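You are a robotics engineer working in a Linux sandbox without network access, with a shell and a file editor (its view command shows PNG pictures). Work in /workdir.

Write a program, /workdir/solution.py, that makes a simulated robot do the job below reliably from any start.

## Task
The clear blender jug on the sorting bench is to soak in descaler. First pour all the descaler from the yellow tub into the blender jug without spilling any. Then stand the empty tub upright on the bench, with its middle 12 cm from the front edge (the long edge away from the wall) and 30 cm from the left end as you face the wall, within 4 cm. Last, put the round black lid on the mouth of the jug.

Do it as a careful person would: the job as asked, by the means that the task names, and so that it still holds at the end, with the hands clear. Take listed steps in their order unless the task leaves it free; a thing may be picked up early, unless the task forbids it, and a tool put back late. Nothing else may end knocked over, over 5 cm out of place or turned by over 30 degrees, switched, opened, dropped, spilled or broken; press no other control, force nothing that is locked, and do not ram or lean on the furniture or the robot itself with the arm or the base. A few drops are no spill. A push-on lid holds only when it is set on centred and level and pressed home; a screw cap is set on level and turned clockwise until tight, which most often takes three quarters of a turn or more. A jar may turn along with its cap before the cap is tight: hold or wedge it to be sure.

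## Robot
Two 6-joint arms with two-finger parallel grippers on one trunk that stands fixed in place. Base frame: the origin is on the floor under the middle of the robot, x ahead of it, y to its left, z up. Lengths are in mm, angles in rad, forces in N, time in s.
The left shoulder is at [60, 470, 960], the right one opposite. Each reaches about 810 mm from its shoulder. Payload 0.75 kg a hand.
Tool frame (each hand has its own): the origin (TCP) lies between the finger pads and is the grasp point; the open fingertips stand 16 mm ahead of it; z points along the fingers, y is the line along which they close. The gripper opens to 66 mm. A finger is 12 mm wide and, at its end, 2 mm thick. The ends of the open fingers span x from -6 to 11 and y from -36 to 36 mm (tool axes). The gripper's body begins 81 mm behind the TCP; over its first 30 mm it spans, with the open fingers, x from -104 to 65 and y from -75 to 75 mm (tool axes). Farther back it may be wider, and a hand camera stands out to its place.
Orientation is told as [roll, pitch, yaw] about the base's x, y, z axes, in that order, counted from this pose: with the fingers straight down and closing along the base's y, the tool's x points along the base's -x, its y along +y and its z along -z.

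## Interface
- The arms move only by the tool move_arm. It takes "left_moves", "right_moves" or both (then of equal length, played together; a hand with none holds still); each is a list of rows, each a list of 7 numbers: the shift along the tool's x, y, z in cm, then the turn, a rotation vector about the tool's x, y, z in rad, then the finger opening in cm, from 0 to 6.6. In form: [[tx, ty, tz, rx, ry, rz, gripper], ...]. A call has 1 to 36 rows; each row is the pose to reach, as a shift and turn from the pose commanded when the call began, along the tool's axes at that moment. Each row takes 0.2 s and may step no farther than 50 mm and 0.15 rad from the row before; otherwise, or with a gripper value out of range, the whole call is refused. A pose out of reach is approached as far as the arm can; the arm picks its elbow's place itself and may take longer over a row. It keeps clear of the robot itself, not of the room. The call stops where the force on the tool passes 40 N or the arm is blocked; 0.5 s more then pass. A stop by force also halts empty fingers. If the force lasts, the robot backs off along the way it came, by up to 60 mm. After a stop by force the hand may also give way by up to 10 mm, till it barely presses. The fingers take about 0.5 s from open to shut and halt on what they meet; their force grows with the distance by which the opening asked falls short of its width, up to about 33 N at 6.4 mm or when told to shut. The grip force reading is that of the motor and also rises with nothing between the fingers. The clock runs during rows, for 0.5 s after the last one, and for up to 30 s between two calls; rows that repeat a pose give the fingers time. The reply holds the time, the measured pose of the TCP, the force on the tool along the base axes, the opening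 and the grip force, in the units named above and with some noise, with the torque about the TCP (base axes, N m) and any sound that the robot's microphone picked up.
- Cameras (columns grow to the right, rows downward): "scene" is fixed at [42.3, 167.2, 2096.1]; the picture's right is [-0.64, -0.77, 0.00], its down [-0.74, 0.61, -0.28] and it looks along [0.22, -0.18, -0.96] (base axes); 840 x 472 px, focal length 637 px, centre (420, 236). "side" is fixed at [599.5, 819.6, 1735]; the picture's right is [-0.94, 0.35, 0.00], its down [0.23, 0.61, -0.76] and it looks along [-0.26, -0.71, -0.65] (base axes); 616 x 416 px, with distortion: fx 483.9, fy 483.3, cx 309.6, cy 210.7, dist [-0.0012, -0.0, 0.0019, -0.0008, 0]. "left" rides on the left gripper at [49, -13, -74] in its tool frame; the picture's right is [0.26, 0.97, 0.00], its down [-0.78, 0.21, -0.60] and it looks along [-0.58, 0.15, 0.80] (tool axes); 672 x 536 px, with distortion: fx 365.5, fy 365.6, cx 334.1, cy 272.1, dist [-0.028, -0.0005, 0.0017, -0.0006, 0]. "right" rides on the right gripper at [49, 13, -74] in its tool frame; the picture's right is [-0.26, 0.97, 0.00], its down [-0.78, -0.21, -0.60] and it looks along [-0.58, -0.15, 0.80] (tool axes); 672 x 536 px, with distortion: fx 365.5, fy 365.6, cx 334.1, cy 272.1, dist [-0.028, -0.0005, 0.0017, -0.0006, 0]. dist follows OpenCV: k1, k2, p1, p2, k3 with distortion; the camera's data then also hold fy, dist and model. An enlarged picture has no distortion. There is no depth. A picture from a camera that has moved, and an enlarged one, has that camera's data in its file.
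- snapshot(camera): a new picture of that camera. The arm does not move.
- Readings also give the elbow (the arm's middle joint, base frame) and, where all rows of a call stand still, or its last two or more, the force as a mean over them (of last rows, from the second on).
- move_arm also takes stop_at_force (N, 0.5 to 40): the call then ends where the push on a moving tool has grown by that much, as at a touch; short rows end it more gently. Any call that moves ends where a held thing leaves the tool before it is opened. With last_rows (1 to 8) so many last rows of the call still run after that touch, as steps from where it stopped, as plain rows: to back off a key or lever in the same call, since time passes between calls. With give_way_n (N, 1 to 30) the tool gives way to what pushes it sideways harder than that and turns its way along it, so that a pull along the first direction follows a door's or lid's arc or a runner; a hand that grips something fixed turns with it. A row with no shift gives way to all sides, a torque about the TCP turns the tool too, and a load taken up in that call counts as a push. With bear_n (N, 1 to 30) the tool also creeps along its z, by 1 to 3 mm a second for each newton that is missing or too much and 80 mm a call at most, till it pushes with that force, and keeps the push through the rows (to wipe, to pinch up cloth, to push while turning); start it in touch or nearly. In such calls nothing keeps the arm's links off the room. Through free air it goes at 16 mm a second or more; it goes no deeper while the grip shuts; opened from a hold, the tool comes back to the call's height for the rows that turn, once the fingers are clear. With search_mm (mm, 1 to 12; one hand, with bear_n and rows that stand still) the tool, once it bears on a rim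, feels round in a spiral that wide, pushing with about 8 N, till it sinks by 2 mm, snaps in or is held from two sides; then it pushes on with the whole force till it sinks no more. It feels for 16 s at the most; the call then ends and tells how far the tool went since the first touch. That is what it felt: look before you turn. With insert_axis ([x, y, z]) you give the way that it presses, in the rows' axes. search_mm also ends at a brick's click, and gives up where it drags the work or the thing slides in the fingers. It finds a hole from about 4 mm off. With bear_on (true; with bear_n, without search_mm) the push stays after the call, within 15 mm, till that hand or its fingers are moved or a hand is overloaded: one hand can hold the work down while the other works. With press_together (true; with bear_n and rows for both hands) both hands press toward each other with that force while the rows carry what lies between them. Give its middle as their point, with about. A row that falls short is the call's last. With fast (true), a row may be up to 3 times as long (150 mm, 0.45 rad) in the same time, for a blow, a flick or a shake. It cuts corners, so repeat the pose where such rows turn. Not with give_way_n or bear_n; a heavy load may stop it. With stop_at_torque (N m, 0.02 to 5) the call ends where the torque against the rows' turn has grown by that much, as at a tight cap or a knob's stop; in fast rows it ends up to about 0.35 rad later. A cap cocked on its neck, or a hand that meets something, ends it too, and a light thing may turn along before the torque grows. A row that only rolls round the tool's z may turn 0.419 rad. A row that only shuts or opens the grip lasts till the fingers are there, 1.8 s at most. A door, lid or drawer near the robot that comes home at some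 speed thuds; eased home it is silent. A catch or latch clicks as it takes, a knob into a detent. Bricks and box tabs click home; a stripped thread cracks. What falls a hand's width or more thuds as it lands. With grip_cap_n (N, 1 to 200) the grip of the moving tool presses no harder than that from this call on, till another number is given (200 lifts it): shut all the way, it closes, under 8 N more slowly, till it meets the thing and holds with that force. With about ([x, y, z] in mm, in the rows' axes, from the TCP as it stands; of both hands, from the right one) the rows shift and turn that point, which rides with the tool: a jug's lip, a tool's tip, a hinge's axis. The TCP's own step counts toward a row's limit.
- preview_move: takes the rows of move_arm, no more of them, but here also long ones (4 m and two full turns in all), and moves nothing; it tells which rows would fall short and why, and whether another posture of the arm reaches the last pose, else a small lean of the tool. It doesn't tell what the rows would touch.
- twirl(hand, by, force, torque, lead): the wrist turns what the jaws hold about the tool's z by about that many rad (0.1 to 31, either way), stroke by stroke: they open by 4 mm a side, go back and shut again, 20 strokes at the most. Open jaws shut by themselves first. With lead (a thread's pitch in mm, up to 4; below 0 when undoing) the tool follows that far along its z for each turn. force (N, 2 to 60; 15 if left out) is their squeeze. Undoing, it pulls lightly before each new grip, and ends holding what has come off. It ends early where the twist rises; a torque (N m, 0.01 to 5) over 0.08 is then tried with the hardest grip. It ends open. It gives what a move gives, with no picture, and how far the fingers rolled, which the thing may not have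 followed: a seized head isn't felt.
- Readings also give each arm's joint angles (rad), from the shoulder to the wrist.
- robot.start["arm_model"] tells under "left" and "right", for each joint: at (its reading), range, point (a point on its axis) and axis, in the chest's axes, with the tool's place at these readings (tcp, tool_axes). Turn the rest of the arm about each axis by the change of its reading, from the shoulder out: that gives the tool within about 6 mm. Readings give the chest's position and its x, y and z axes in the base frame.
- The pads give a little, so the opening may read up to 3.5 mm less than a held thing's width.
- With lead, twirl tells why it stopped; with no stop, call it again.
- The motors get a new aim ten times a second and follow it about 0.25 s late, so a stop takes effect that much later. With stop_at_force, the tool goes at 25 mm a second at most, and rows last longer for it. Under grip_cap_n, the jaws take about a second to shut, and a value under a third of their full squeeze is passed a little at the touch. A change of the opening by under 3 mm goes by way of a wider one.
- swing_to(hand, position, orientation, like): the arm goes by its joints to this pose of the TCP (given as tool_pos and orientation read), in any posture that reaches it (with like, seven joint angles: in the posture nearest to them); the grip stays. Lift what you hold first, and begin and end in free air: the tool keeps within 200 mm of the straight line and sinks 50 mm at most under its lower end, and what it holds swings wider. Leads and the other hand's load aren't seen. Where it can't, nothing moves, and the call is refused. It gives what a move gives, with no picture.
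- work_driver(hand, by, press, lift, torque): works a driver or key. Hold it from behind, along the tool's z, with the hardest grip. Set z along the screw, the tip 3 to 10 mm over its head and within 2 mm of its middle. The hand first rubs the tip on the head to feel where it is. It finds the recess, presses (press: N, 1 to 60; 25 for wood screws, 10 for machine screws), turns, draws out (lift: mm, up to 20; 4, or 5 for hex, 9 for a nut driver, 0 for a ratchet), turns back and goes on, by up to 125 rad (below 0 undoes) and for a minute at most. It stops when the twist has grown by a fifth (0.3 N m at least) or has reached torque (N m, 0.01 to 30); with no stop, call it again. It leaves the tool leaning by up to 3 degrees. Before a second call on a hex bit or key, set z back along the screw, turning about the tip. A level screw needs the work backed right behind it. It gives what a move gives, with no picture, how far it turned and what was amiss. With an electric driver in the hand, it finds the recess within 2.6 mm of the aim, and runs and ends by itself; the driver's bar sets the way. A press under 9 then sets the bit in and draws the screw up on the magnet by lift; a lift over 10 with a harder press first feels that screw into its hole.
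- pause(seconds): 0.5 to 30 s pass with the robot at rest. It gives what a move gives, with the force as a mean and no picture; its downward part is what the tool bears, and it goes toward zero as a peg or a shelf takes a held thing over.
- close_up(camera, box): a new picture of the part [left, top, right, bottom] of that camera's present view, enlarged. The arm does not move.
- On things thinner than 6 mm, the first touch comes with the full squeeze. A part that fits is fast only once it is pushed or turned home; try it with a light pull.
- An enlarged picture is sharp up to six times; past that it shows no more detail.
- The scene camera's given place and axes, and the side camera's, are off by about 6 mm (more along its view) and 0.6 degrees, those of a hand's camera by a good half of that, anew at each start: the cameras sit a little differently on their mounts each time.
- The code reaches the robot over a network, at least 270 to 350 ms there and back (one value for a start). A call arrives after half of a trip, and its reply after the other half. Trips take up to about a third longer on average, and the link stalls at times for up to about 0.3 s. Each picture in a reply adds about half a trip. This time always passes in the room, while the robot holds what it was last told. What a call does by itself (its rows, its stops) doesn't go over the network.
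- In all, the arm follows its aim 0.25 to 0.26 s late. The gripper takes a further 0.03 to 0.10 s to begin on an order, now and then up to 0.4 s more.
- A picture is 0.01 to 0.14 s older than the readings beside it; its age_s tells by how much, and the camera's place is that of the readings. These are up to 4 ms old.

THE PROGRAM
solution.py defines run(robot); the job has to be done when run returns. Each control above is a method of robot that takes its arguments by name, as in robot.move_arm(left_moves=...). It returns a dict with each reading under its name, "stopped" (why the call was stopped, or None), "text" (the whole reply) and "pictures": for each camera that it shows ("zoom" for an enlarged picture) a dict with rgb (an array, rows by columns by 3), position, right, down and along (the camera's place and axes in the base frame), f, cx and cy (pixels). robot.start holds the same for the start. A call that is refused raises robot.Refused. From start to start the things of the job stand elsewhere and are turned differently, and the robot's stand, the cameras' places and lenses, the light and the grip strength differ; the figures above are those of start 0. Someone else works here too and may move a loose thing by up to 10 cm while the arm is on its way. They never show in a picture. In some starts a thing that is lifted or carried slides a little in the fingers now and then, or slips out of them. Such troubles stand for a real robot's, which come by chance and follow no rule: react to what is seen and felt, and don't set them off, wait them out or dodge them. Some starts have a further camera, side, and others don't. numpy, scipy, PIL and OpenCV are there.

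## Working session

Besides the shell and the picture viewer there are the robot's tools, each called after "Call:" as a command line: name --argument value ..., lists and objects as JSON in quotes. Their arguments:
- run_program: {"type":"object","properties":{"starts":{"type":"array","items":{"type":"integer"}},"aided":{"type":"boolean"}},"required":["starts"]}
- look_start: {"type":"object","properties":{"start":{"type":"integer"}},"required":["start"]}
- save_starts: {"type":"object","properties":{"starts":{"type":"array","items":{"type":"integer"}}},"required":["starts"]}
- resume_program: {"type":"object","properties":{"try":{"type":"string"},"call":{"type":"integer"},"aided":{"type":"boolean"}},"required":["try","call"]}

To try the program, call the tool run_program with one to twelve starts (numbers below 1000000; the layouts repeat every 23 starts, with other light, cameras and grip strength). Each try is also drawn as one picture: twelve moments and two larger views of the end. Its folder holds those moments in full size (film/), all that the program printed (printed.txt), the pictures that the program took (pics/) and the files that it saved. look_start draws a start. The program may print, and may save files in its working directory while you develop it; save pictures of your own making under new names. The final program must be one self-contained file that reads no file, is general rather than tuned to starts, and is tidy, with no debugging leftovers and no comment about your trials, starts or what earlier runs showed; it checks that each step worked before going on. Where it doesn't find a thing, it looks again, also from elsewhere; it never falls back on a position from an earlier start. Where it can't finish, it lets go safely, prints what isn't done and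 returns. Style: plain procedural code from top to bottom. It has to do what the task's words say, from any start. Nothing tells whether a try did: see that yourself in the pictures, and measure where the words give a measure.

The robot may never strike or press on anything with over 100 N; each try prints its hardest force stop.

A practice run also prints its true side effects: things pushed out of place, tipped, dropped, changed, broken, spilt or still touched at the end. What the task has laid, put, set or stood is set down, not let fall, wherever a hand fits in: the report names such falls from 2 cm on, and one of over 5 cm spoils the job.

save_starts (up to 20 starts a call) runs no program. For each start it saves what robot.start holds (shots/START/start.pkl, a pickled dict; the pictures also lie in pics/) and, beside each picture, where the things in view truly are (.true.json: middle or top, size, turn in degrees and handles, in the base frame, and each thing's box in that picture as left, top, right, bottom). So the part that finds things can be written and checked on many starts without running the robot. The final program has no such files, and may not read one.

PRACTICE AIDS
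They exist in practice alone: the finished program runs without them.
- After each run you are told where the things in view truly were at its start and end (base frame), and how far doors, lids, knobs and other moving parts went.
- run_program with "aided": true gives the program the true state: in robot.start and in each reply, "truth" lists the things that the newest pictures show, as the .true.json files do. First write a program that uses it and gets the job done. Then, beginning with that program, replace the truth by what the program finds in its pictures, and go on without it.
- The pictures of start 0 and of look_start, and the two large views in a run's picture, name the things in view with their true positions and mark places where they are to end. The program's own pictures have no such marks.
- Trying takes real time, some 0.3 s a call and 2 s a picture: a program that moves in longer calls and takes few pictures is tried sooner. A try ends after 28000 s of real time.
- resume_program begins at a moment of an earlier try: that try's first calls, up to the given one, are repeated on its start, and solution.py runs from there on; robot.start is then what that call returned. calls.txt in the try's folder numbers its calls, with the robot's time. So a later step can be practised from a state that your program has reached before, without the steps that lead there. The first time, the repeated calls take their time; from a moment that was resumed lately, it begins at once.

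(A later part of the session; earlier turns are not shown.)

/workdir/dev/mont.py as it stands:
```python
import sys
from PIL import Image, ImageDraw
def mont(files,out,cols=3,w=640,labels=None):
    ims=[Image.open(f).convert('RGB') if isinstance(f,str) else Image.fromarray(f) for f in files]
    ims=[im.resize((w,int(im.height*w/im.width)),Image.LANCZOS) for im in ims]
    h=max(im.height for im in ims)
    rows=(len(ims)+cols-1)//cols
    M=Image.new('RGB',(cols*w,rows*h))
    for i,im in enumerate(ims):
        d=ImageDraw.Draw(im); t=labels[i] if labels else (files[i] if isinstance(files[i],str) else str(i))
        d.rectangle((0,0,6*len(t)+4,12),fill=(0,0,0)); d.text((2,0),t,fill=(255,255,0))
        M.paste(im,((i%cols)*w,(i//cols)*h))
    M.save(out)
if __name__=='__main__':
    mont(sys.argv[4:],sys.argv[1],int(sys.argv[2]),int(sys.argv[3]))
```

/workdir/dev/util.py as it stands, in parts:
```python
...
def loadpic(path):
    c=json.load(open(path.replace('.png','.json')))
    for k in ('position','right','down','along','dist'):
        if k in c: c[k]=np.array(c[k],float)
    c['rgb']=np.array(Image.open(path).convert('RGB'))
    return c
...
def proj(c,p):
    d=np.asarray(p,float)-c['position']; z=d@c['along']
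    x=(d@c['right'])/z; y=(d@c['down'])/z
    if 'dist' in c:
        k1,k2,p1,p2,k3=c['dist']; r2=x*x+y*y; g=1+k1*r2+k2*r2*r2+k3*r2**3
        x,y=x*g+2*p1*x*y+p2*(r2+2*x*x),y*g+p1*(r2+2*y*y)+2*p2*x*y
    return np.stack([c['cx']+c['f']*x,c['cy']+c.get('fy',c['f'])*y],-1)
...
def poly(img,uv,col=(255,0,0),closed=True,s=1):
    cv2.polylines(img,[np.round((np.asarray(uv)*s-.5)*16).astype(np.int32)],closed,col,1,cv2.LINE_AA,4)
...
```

```bash
cd /workdir; head -20 runs/004_start0/printed.txt; ls runs/004_start0/pics/*.png; python3 dev/mont.py out/m1.png 4 500 $(ls runs/004_start0/pics/*.png | tail -n +5)
```

```text
[ 300.45190082  470.37839028 1158.13646039] [ 300.5  470.1 1158. ] 0.0007691539455363519 (array([-1.22859798e-03, -3.37245713e-01,  1.58568660e+00,  2.08971364e-03,
        1.90015752e+00, -2.55263022e-03]), np.float64(465.74226604266534))
[ 300.66149403 -469.91373755 1158.70316602] [ 300.4 -470.  1158.6] 0.0013594561551304716 (array([-1.64455527e-03, -3.38183335e-01,  1.58436533e+00,  2.08923082e-03,
        1.90041922e+00, -3.96825012e-03]), np.float64(465.9982188317312))
up target [ 300. -470. 1250.] [ 0.   -0.38  1.31  0.    1.93  0.  ] 514.9975262768593
up t 1.4 [305.8, -470.2, 1242.7] [0.002, -0.265, -0.002] q [-0.   -0.36  1.32  0.    1.92 -0.  ] F [2.5, -0.6, -6.5] M [-0.02, -0.42, -0.03] w 66.0 0.0 []
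   err [ 5.8 -0.2 -7.3] [ 0.1  1.5 -0.1]
tub hi target [ 350. -110. 1150.] [ 0.89  0.61  0.32  0.    2.21 -0.03] 604.8140210014976
tub hi t 5.2 [346.6, -110.6, 1156.4] [-0.028, -0.014, 0.924] q [ 0.91  0.59  0.33 -0.04  2.2  -0.04] F [-9.6, -12.0, -11.0] M [0.27, -0.31, -0.02] w 66.0 0.1 []
   err [-3.4 -0.6  6.4] [-0.3 -1.8 -0.2]
tub lo target [ 350. -110. 1030.] [ 0.89  0.36  1.17  0.    1.61 -0.03] 535.3503525729669
tub lo t 7.9 [351.9, -106.7, 1016.3] [0.0, 0.04, 0.932] q [ 0.9   0.41  1.14 -0.    1.63 -0.04] F [15.2, 19.2, 5.3] M [-0.42, 0.18, -0.02] w 66.0 0.0 []
   err [  1.9   3.3 -13.7] [-1.8  1.4  0.3]
tub hi target [ 350. -110. 1150.] [ 0.89  0.61  0.32  0.    2.21 -0.03] 604.8140210014976
tub hi t 11.4 [344.9, -115.6, 1163.6] [0.0, -0.036, 0.929] q [ 0.89  0.54  0.41  0.    2.16 -0.04] F [-13.1, -17.3, -13.4] M [0.32, -0.15, 0.06] w 66.0 0.0 []
   err [-5.1 -5.6 13.6] [ 1.7 -1.2  0.1]
up target [ 300. -470. 1250.] [ 0.   -0.38  1.31  0.    1.93  0.  ] 514.9975262768593
up t 15.4 [301.5, -470.1, 1246.1] [0.007, -0.278, 0.005] q [-0.01 -0.38  1.32  0.01  1.93 -0.01] F [8.8, 0.6, 13.8] M [-0.07, 0.41, -0.02] w 66.0 0.1 []
   err [ 1.5 -0.1 -3.9] [0.4 0.8 0.4]
jug target [ 300.  330. 1200.] [-0.5  -0.26  1.37 -0.04  1.89  0.5 ] 504.7810629099662
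runs/004_start0/pics/000_left.png
runs/004_start0/pics/000_right.png
runs/004_start0/pics/000_scene.png
runs/004_start0/pics/000_side.png
runs/004_start0/pics/002_right.png
runs/004_start0/pics/005_right.png
runs/004_start0/pics/007_right.png
runs/004_start0/pics/008_zoom.png
runs/004_start0/pics/009_zoom.png
runs/004_start0/pics/012_right.png
runs/004_start0/pics/014_right.png
runs/004_start0/pics/017_left.png
runs/004_start0/pics/019_left.png
runs/004_start0/pics/022_left.png
runs/004_start0/pics/024_left.png
runs/004_start0/pics/027_left.png
runs/004_start0/pics/028_zoom.png
runs/004_start0/pics/030_left.png
runs/004_start0/pics/031_left.png
runs/004_start0/pics/032_zoom.png
runs/004_start0/pics/035_left.png
```

View /workdir/out/m1.png

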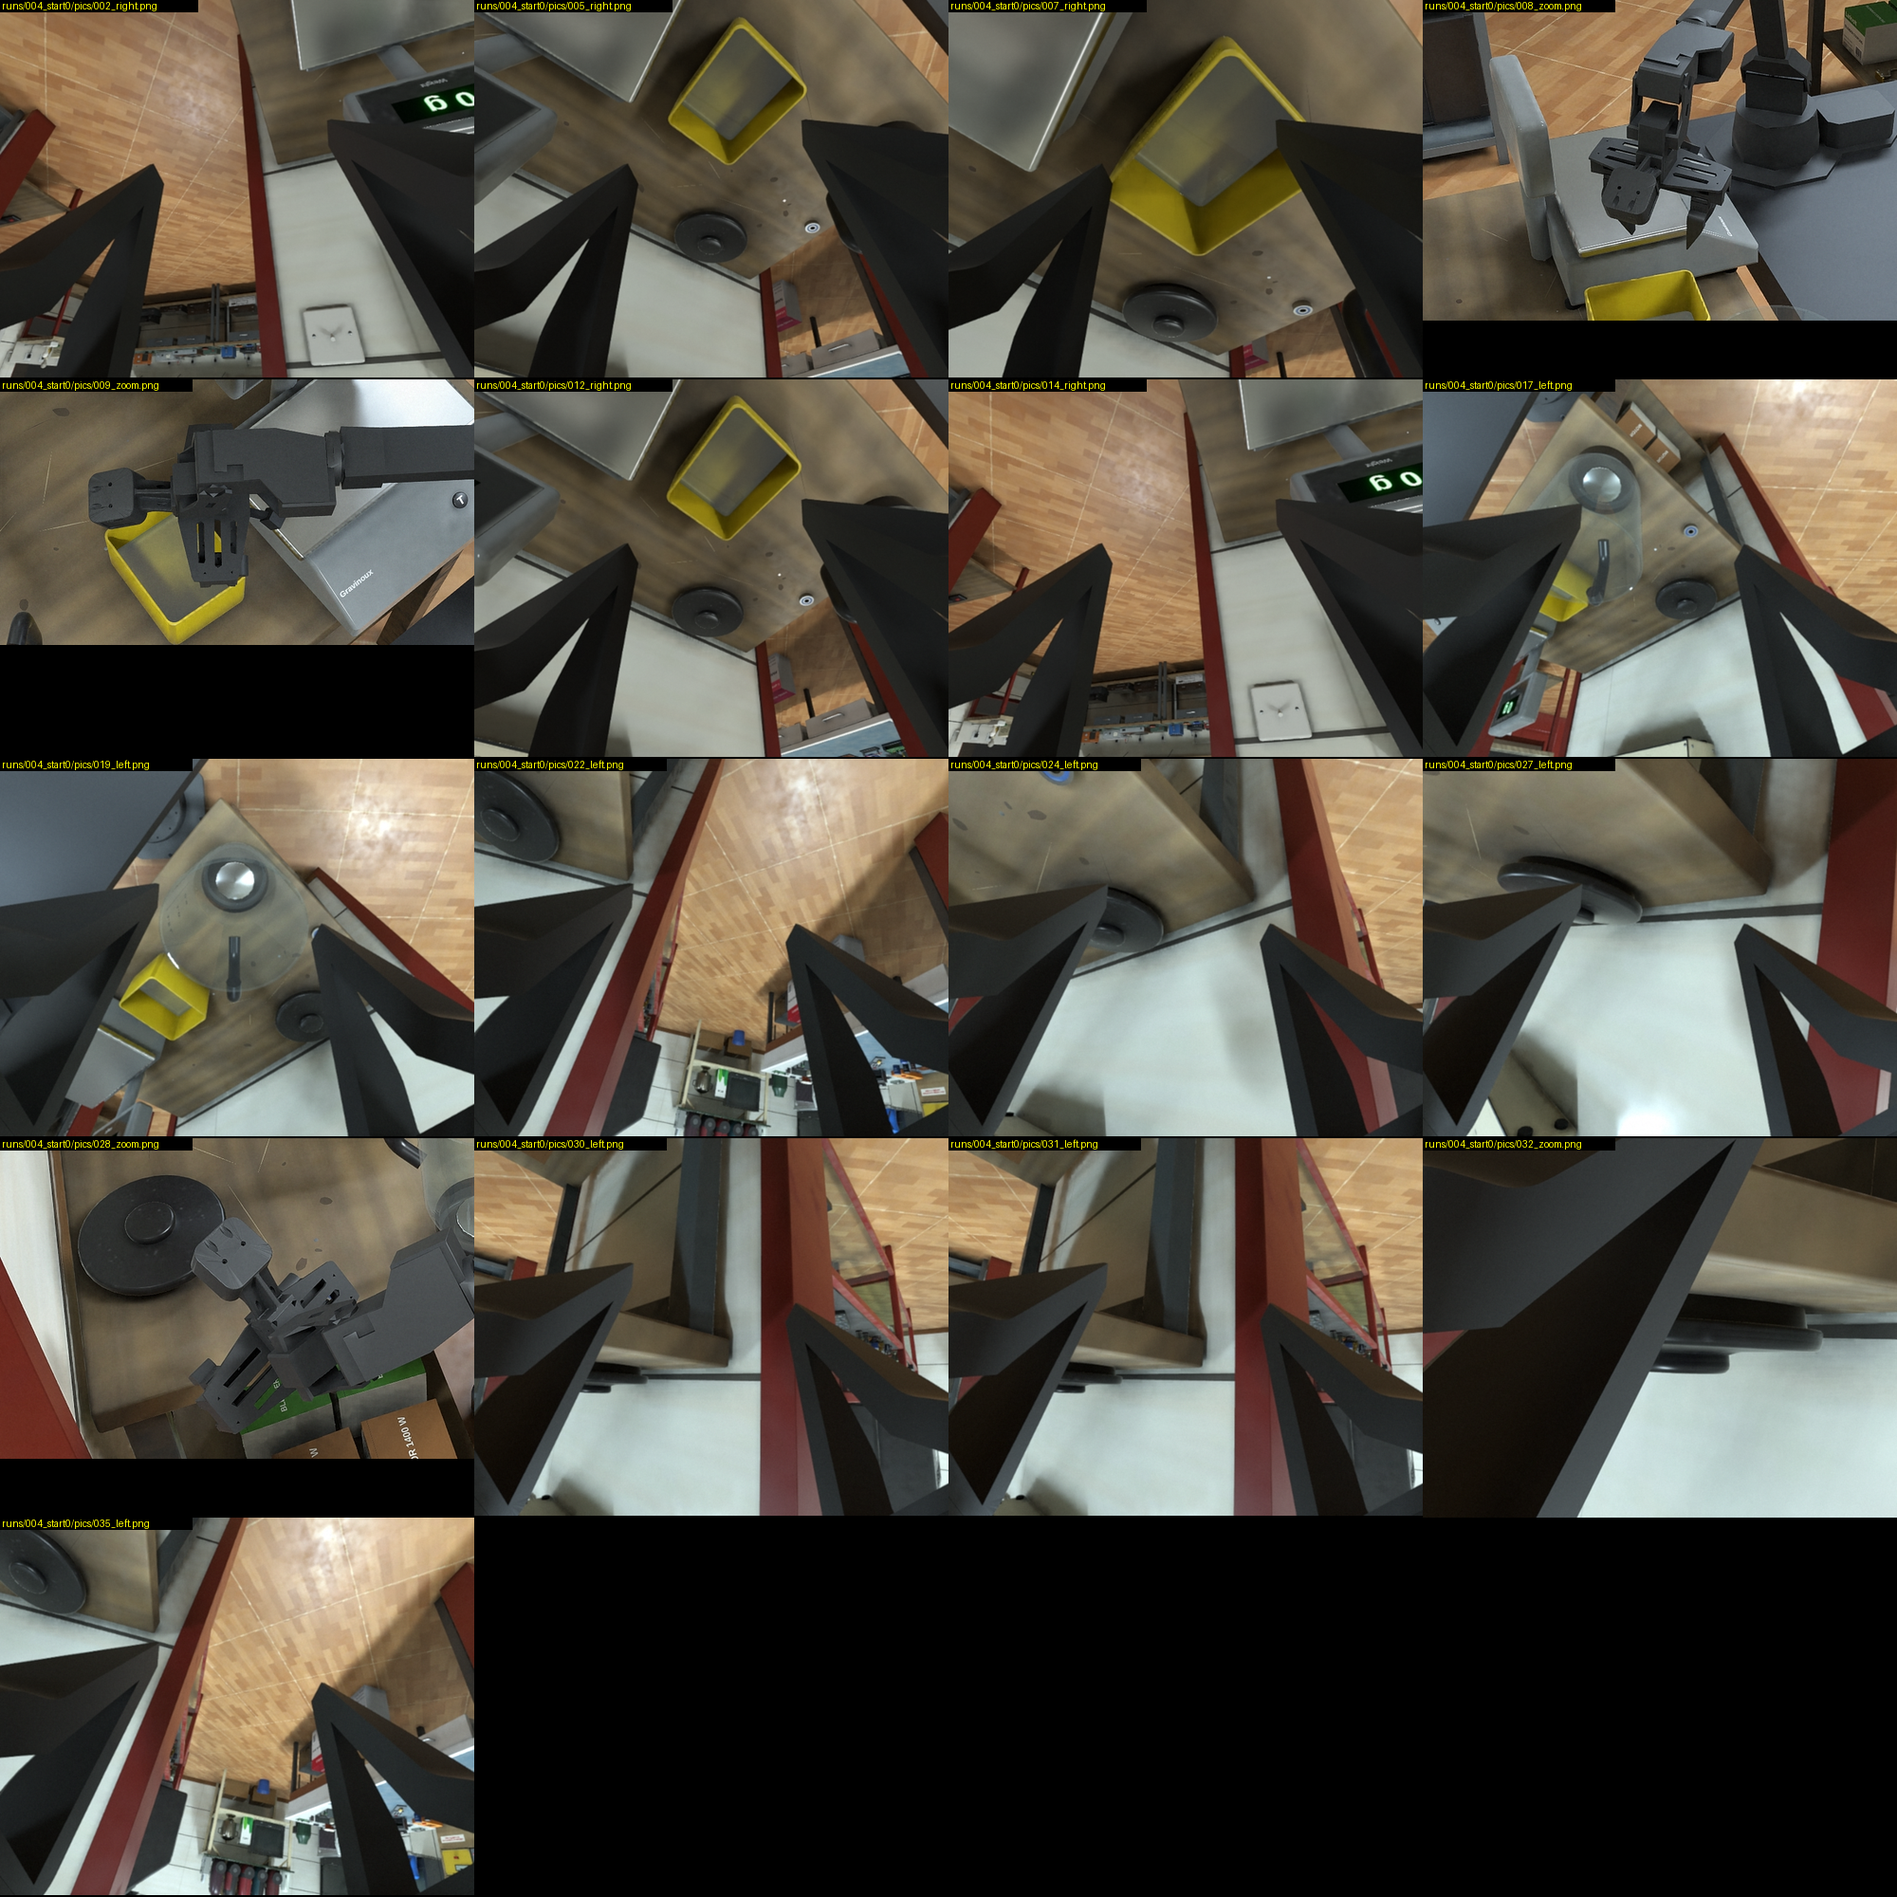

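```bash
cd /workdir; python3 - <<'E'
import sys; sys.path.insert(0,'dev')
from util import *; from mont import mont
P='runs/004_start0/pics/'
def g(n,gam=.5):
    a=np.array(Image.open(P+n))/255.
    return (a**gam*255).astype(np.uint8)
a=g('032_zoom.png',.45)[180:400,280:600][::-1,::-1]
b=g('027_left.png',.45)[110:260,80:340][::-1,::-1]
mont([np.ascontiguousarray(a),np.ascontiguousarray(b),g('008_zoom.png',.7),g('009_zoom.png',.7),g('028_zoom.png',.7),g('019_left.png',.8)],'out/m1.png',2,950)
E
```

```text
(no output)
```

View /workdir/out/m1.png

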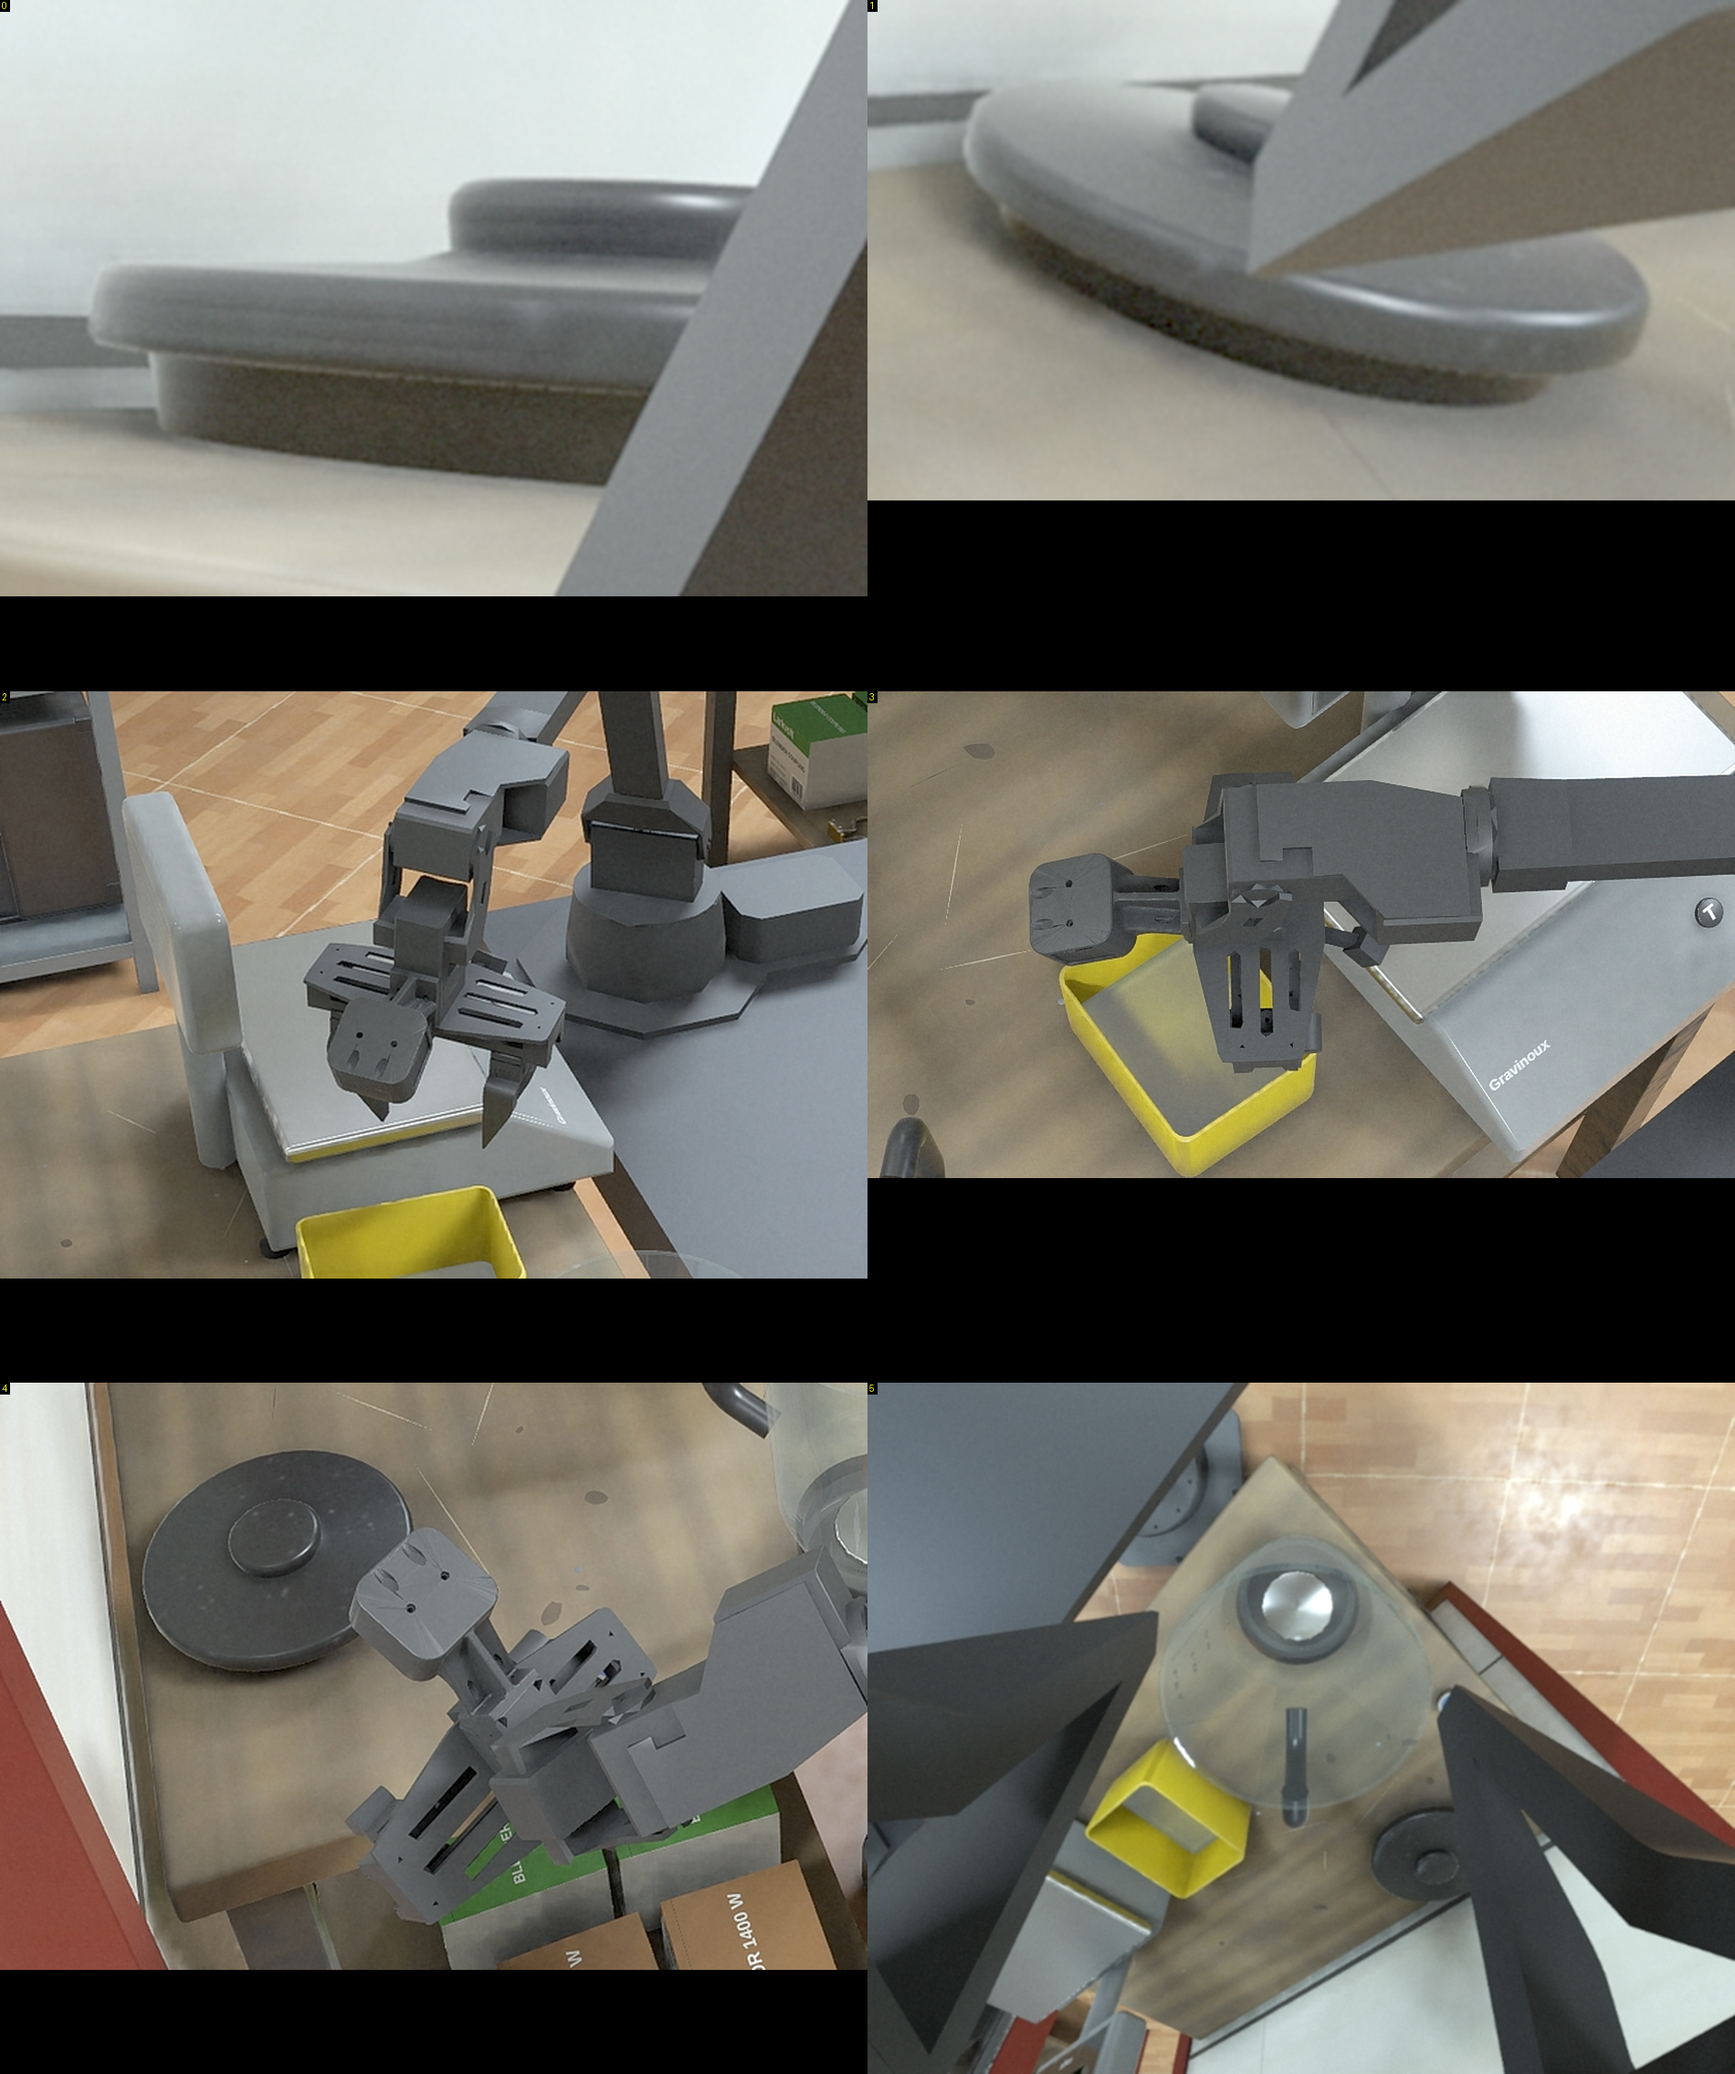

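```bash
cd /workdir; cat > dev/fit.py <<'E'
import numpy as np,cv2
from scipy import ndimage
from scipy.spatial import ConvexHull
from scipy.spatial.transform import Rotation as Rot
from util import proj,poly,circ
def tub_pts(a=65,b=50,r=9,h=80):
    P=[]
    for k,(sa,sb) in enumerate(((1,1),(-1,1),(-1,-1),(1,-1))):
        for t in np.linspace(0,np.pi/2,7)+k*np.pi/2:
            P.append([sa*(a-r)+r*np.cos(t),sb*(b-r)+r*np.sin(t)])
    P=np.array(P)
    return np.r_[np.c_[P,np.full(len(P),h)],np.c_[P,np.zeros(len(P))]]
def yellow(rgb):
    f=rgb.astype(np.float32)
    m=np.minimum(f[...,0],f[...,1]*1.1)
    return (m-f[...,2])/(m+12)
def hull_samples(c,X,p,R,step=4):
    U=proj(c,X@R.T+p); v=ConvexHull(U).vertices; v=np.r_[v,v[0]]
    L=np.r_[0,np.cumsum(np.linalg.norm(np.diff(U[v],axis=0),axis=1))]
    s=np.arange(0,L[-1],step); k=np.searchsorted(L,s,'right')-1; t=((s-L[k])/(L[k+1]-L[k]))[:,None]
    Y=X[v[k]]*(1-t)+X[v[k+1]]*t; d=U[v[k+1]]-U[v[k]]; d/=np.linalg.norm(d,axis=1)[:,None]
    return Y,np.c_[d[:,1],-d[:,0]]
def profiles(F,U,N,w,st=.5):
    o=np.arange(-w,w+1e-6,st); Q=U[:,None]+o[None,:,None]*N[:,None]-.5
    return o,ndimage.map_coordinates(F,[Q[...,1],Q[...,0]],order=1,cval=np.nan)
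def fit_tub(c,p,R,X=None,ws=(40,20,10,5,3,3)):
    X=tub_pts() if X is None else X
    F=cv2.GaussianBlur(yellow(c['rgb']),(0,0),.7)
    for w in ws:
        Y,N=hull_samples(c,X,p,R); U=proj(c,Y@R.T+p)
        o,V=profiles(F,U,N,w+2)
        G=np.nan_to_num(V[:,:-4]-V[:,4:])*(V[:,:-4]>.55); k=G.argmax(1); ok=G.max(1)>.15
        k=np.clip(k,1,G.shape[1]-2); i=np.arange(len(k)); a,b,cc=G[i,k-1],G[i,k],G[i,k+1]
        e=o[k+2]+.5*np.clip(.5*(a-cc)/(a-2*b+cc-1e-9),-1,1)
        E=U+e[:,None]*N
        for it in range(5):
            res=lambda d:np.sum((proj(c,Y@(Rot.from_rotvec(d[3:]).as_matrix()@R).T+p+d[:3])-E)*N,1)[ok]
            r0=res(np.zeros(6)); J=np.stack([(res(np.eye(6)[j]*1e-4)-r0)/1e-4 for j in range(6)],1)
            W=1/(1+(r0/max(.7,w/4))**2)**2
            d=-np.linalg.solve(J.T@(W[:,None]*J)+np.diag([1e-3]*3+[w*100]*3),J.T@(W*r0))
            p=p+d[:3];R=Rot.from_rotvec(d[3:]).as_matrix()@R
    return p,R,np.median(np.abs(r0)),(np.abs(r0)<1).sum()/len(U)
def draw_tub(c,p,R,X=None):
    X=tub_pts() if X is None else X
    im=c['rgb'].copy(); U=proj(c,X@R.T+p); poly(im,U[:28]); poly(im,U[ConvexHull(U).vertices],(0,255,255)); return im
E
cat > dev/o2.py <<'E'
import sys; sys.path.insert(0,'dev')
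from util import *; from mont import mont; from fit import *; from kin import *
ims=[];np.set_printoptions(precision=1,suppress=True)
p0=np.array([383.,-68,860]);R0=rz(np.radians(-4.))
for n in ('003_start0/pics/001_zoom','003_start0/pics/004_zoom','004_start0/pics/005_right','004_start0/pics/007_right','004_start0/pics/012_right','004_start0/pics/019_left'):
    c=loadpic('runs/'+n+'.png')
    for r in (7,8,9,10,11,12):
        p,R,e,fr=fit_tub(c,p0,R0,tub_pts(r=r),ws=(60,40,20,10,5,3,3)); print('   ',r,round(e,2),round(fr,2),p-p0)
    p,R,e,fr=fit_tub(c,p0,R0,ws=(60,40,20,10,5,3,3))
    D=R0@R.T
    print(n,p-p0,'rot err (true-read)',np.degrees(Rot.from_matrix(D).as_rotvec()),e,fr,'cam true-read',D@(c['position']-p)+p0-c['position'])
    ims.append(draw_tub(c,p,R))
mont(ims,'out/m1.png',3,640)
E
python3 dev/o2.py
```

```text
    7 0.25 0.43 [ 29.1  -8.1 -14.2]
    8 0.26 0.45 [26.1 -5.9 -8.2]
    9 0.24 0.45 [24.7 -5.2 -2.8]
    10 0.22 0.5 [23.7 -4.7  1.3]
    11 0.23 0.48 [22.2 -3.6  7.1]
    12 0.24 0.48 [19.7 -1.9 12.5]
003_start0/pics/001_zoom [24.7 -5.2 -2.8] rot err (true-read) [-0.9  0.9 -0. ] 0.24347914214718963 0.44660194174757284 cam true-read [-6.  23.9  4.4]
    7 0.18 0.61 [ -0.4 -28.5 -28.5]
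    8 0.2 0.61 [ -0.5 -30.8 -30.1]
    9 0.22 0.62 [ -0.9 -32.3 -30.9]
    10 0.19 0.58 [ -1.4 -33.8 -31.9]
    11 0.23 0.61 [ -0.5 -33.2 -30.6]
    12 0.22 0.59 [ -1.  -36.2 -32.2]
003_start0/pics/004_zoom [ -0.9 -32.3 -30.9] rot err (true-read) [ 5.5  1.5 -2. ] 0.2155971705778822 0.6223776223776224 cam true-read [ 55.4 -67.7 108.9]
    7 0.35 0.44 [-16.6   2.2  -1.3]
    8 0.28 0.43 [-16.4   8.6   0.9]
    9 0.32 0.43 [-16.5   7.3   1.5]
    10 0.27 0.42 [-16.4   6.6   2.1]
    11 0.24 0.4 [-16.5   4.7   2.7]
    12 0.19 0.42 [-16.5  12.2  -4.8]
004_start0/pics/005_right [-16.5   7.3   1.5] rot err (true-read) [-3.2 -5.3 -4.2] 0.3207192579585344 0.4315068493150685 cam true-read [-22.   19.1  -5.2]
    7 0.24 0.37 [-12.7   6.9   1. ]
    8 0.23 0.36 [-12.7   6.2   1.3]
    9 0.16 0.37 [-12.7   6.9   1.1]
    10 0.21 0.37 [-12.7   6.1   1.5]
    11 0.22 0.36 [-12.6   8.    0.8]
    12 0.2 0.35 [-12.7   7.9   0.8]
004_start0/pics/007_right [-12.7   6.9   1.1] rot err (true-read) [-3.1 -4.7 -1.3] 0.15599650206369353 0.36796536796536794 cam true-read [-7.7  6.9 -2.8]
    7 0.1 0.47 [-17.    7.7  -0.7]
    8 0.14 0.48 [-17.1   7.5  -0.3]
    9 0.14 0.47 [-17.    8.5  -0.4]
    10 0.11 0.49 [-17.    8.2   0.1]
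    11 0.14 0.48 [-16.9  10.1  -0.3]
    12 0.1 0.48 [-16.9  13.1   0.4]
004_start0/pics/012_right [-17.    8.5  -0.4] rot err (true-read) [-2.3 -2.  -3.5] 0.14456691547248615 0.47183098591549294 cam true-read [-0.9 11.1  1.2]
    7 0.3 0.49 [ 19.5  -5.7 -20.2]
    8 0.27 0.46 [ 18.6   3.9 -12.4]
    9 0.36 0.48 [ 18.6   5.6 -10.8]
    10 0.35 0.48 [18.   6.9 -9.3]
    11 0.3 0.47 [18.   8.  -8.2]
    12 0.32 0.47 [17.3  9.1 -6.9]
004_start0/pics/019_left [ 18.6   5.6 -10.8] rot err (true-read) [-20.6   3.6  -6.6] 0.3575149015180007 0.4777777777777778 cam true-read [  50.8  139.2 -126.5]
```

View /workdir/out/m1.png

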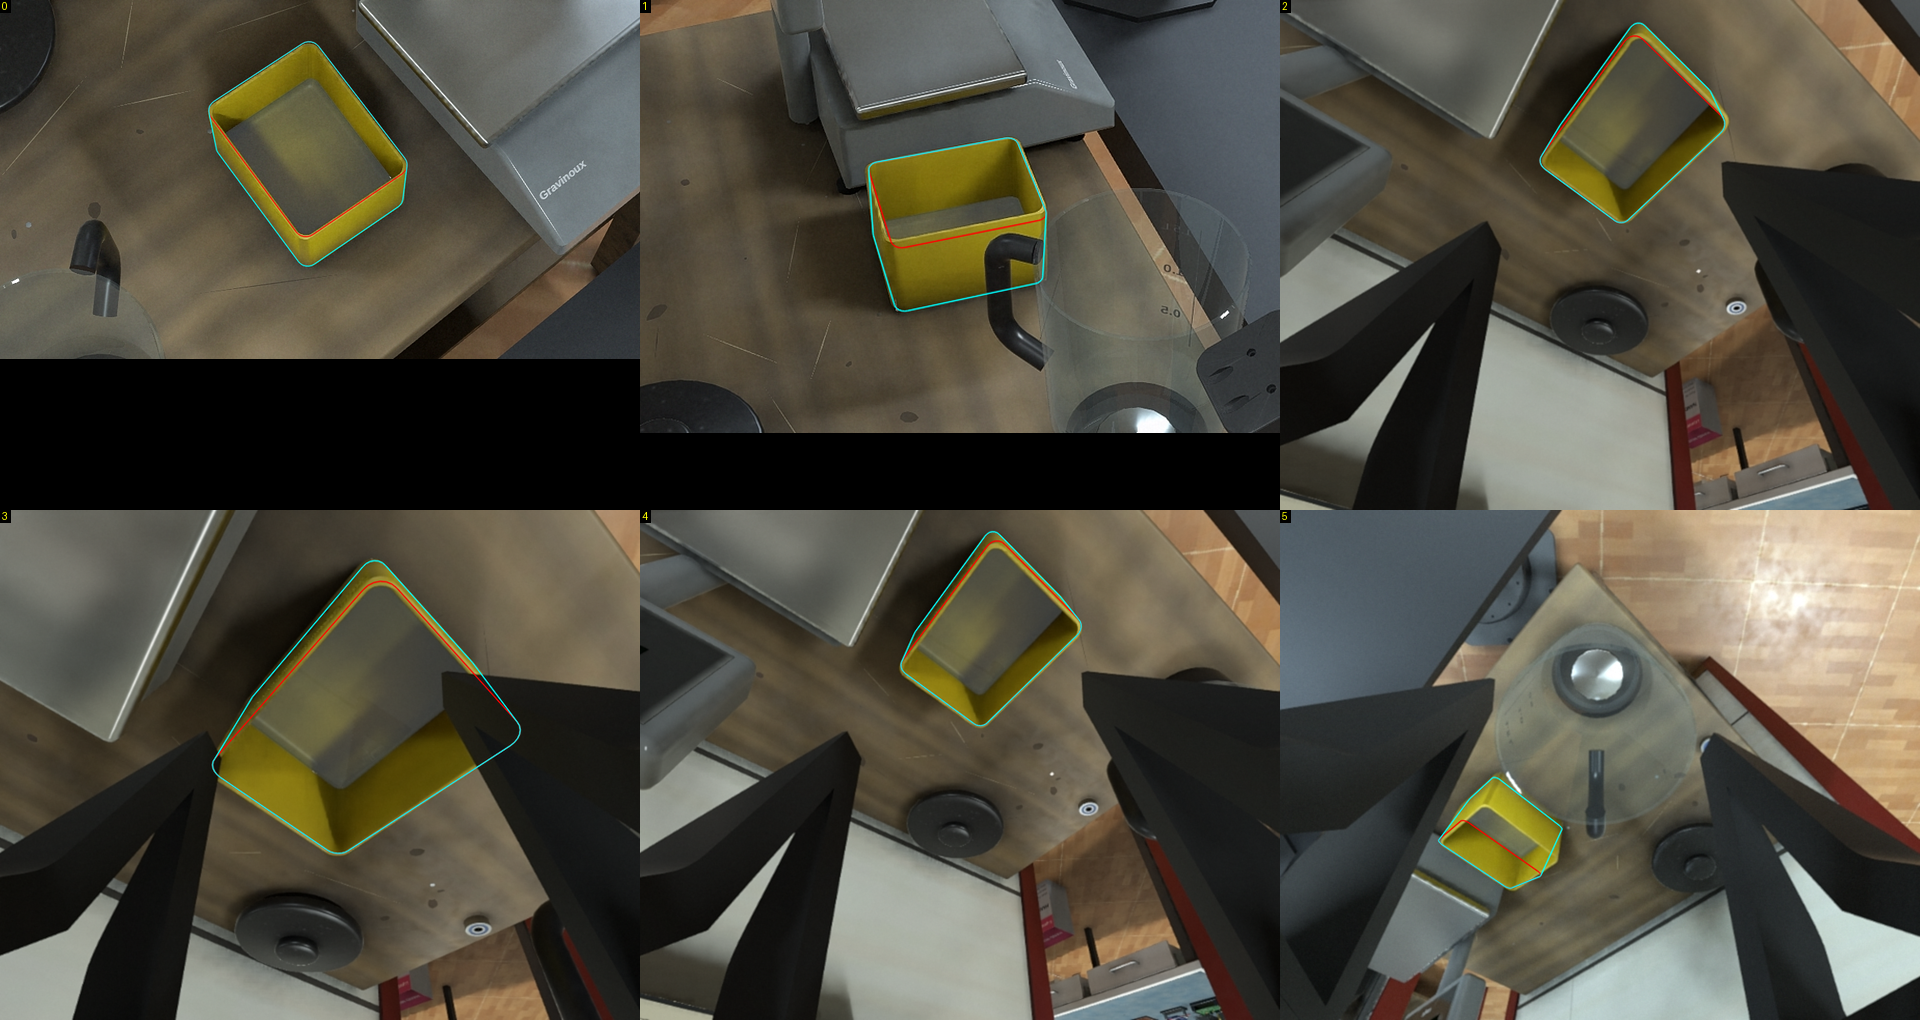

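```bash
cd /workdir; python3 - <<'E'
import sys; sys.path.insert(0,'dev')
from util import *; from mont import mont; from fit import *
a=loadpic('runs/003_start0/pics/001_zoom.png')['rgb'][40:370,250:580]
b=loadpic('runs/003_start0/pics/005_zoom.png')['rgb'][0:200,55:255]
c=loadpic('runs/004_start0/pics/012_right.png')['rgb'][10:240,255:485]
y=lambda a:np.repeat((np.clip(yellow(a),0,1)*255).astype(np.uint8)[...,None],3,2)
mont([a.copy(),b.copy(),c.copy(),y(a),y(b),y(c)],'out/m1.png',3,660)
E
```

```text
(no output)
```

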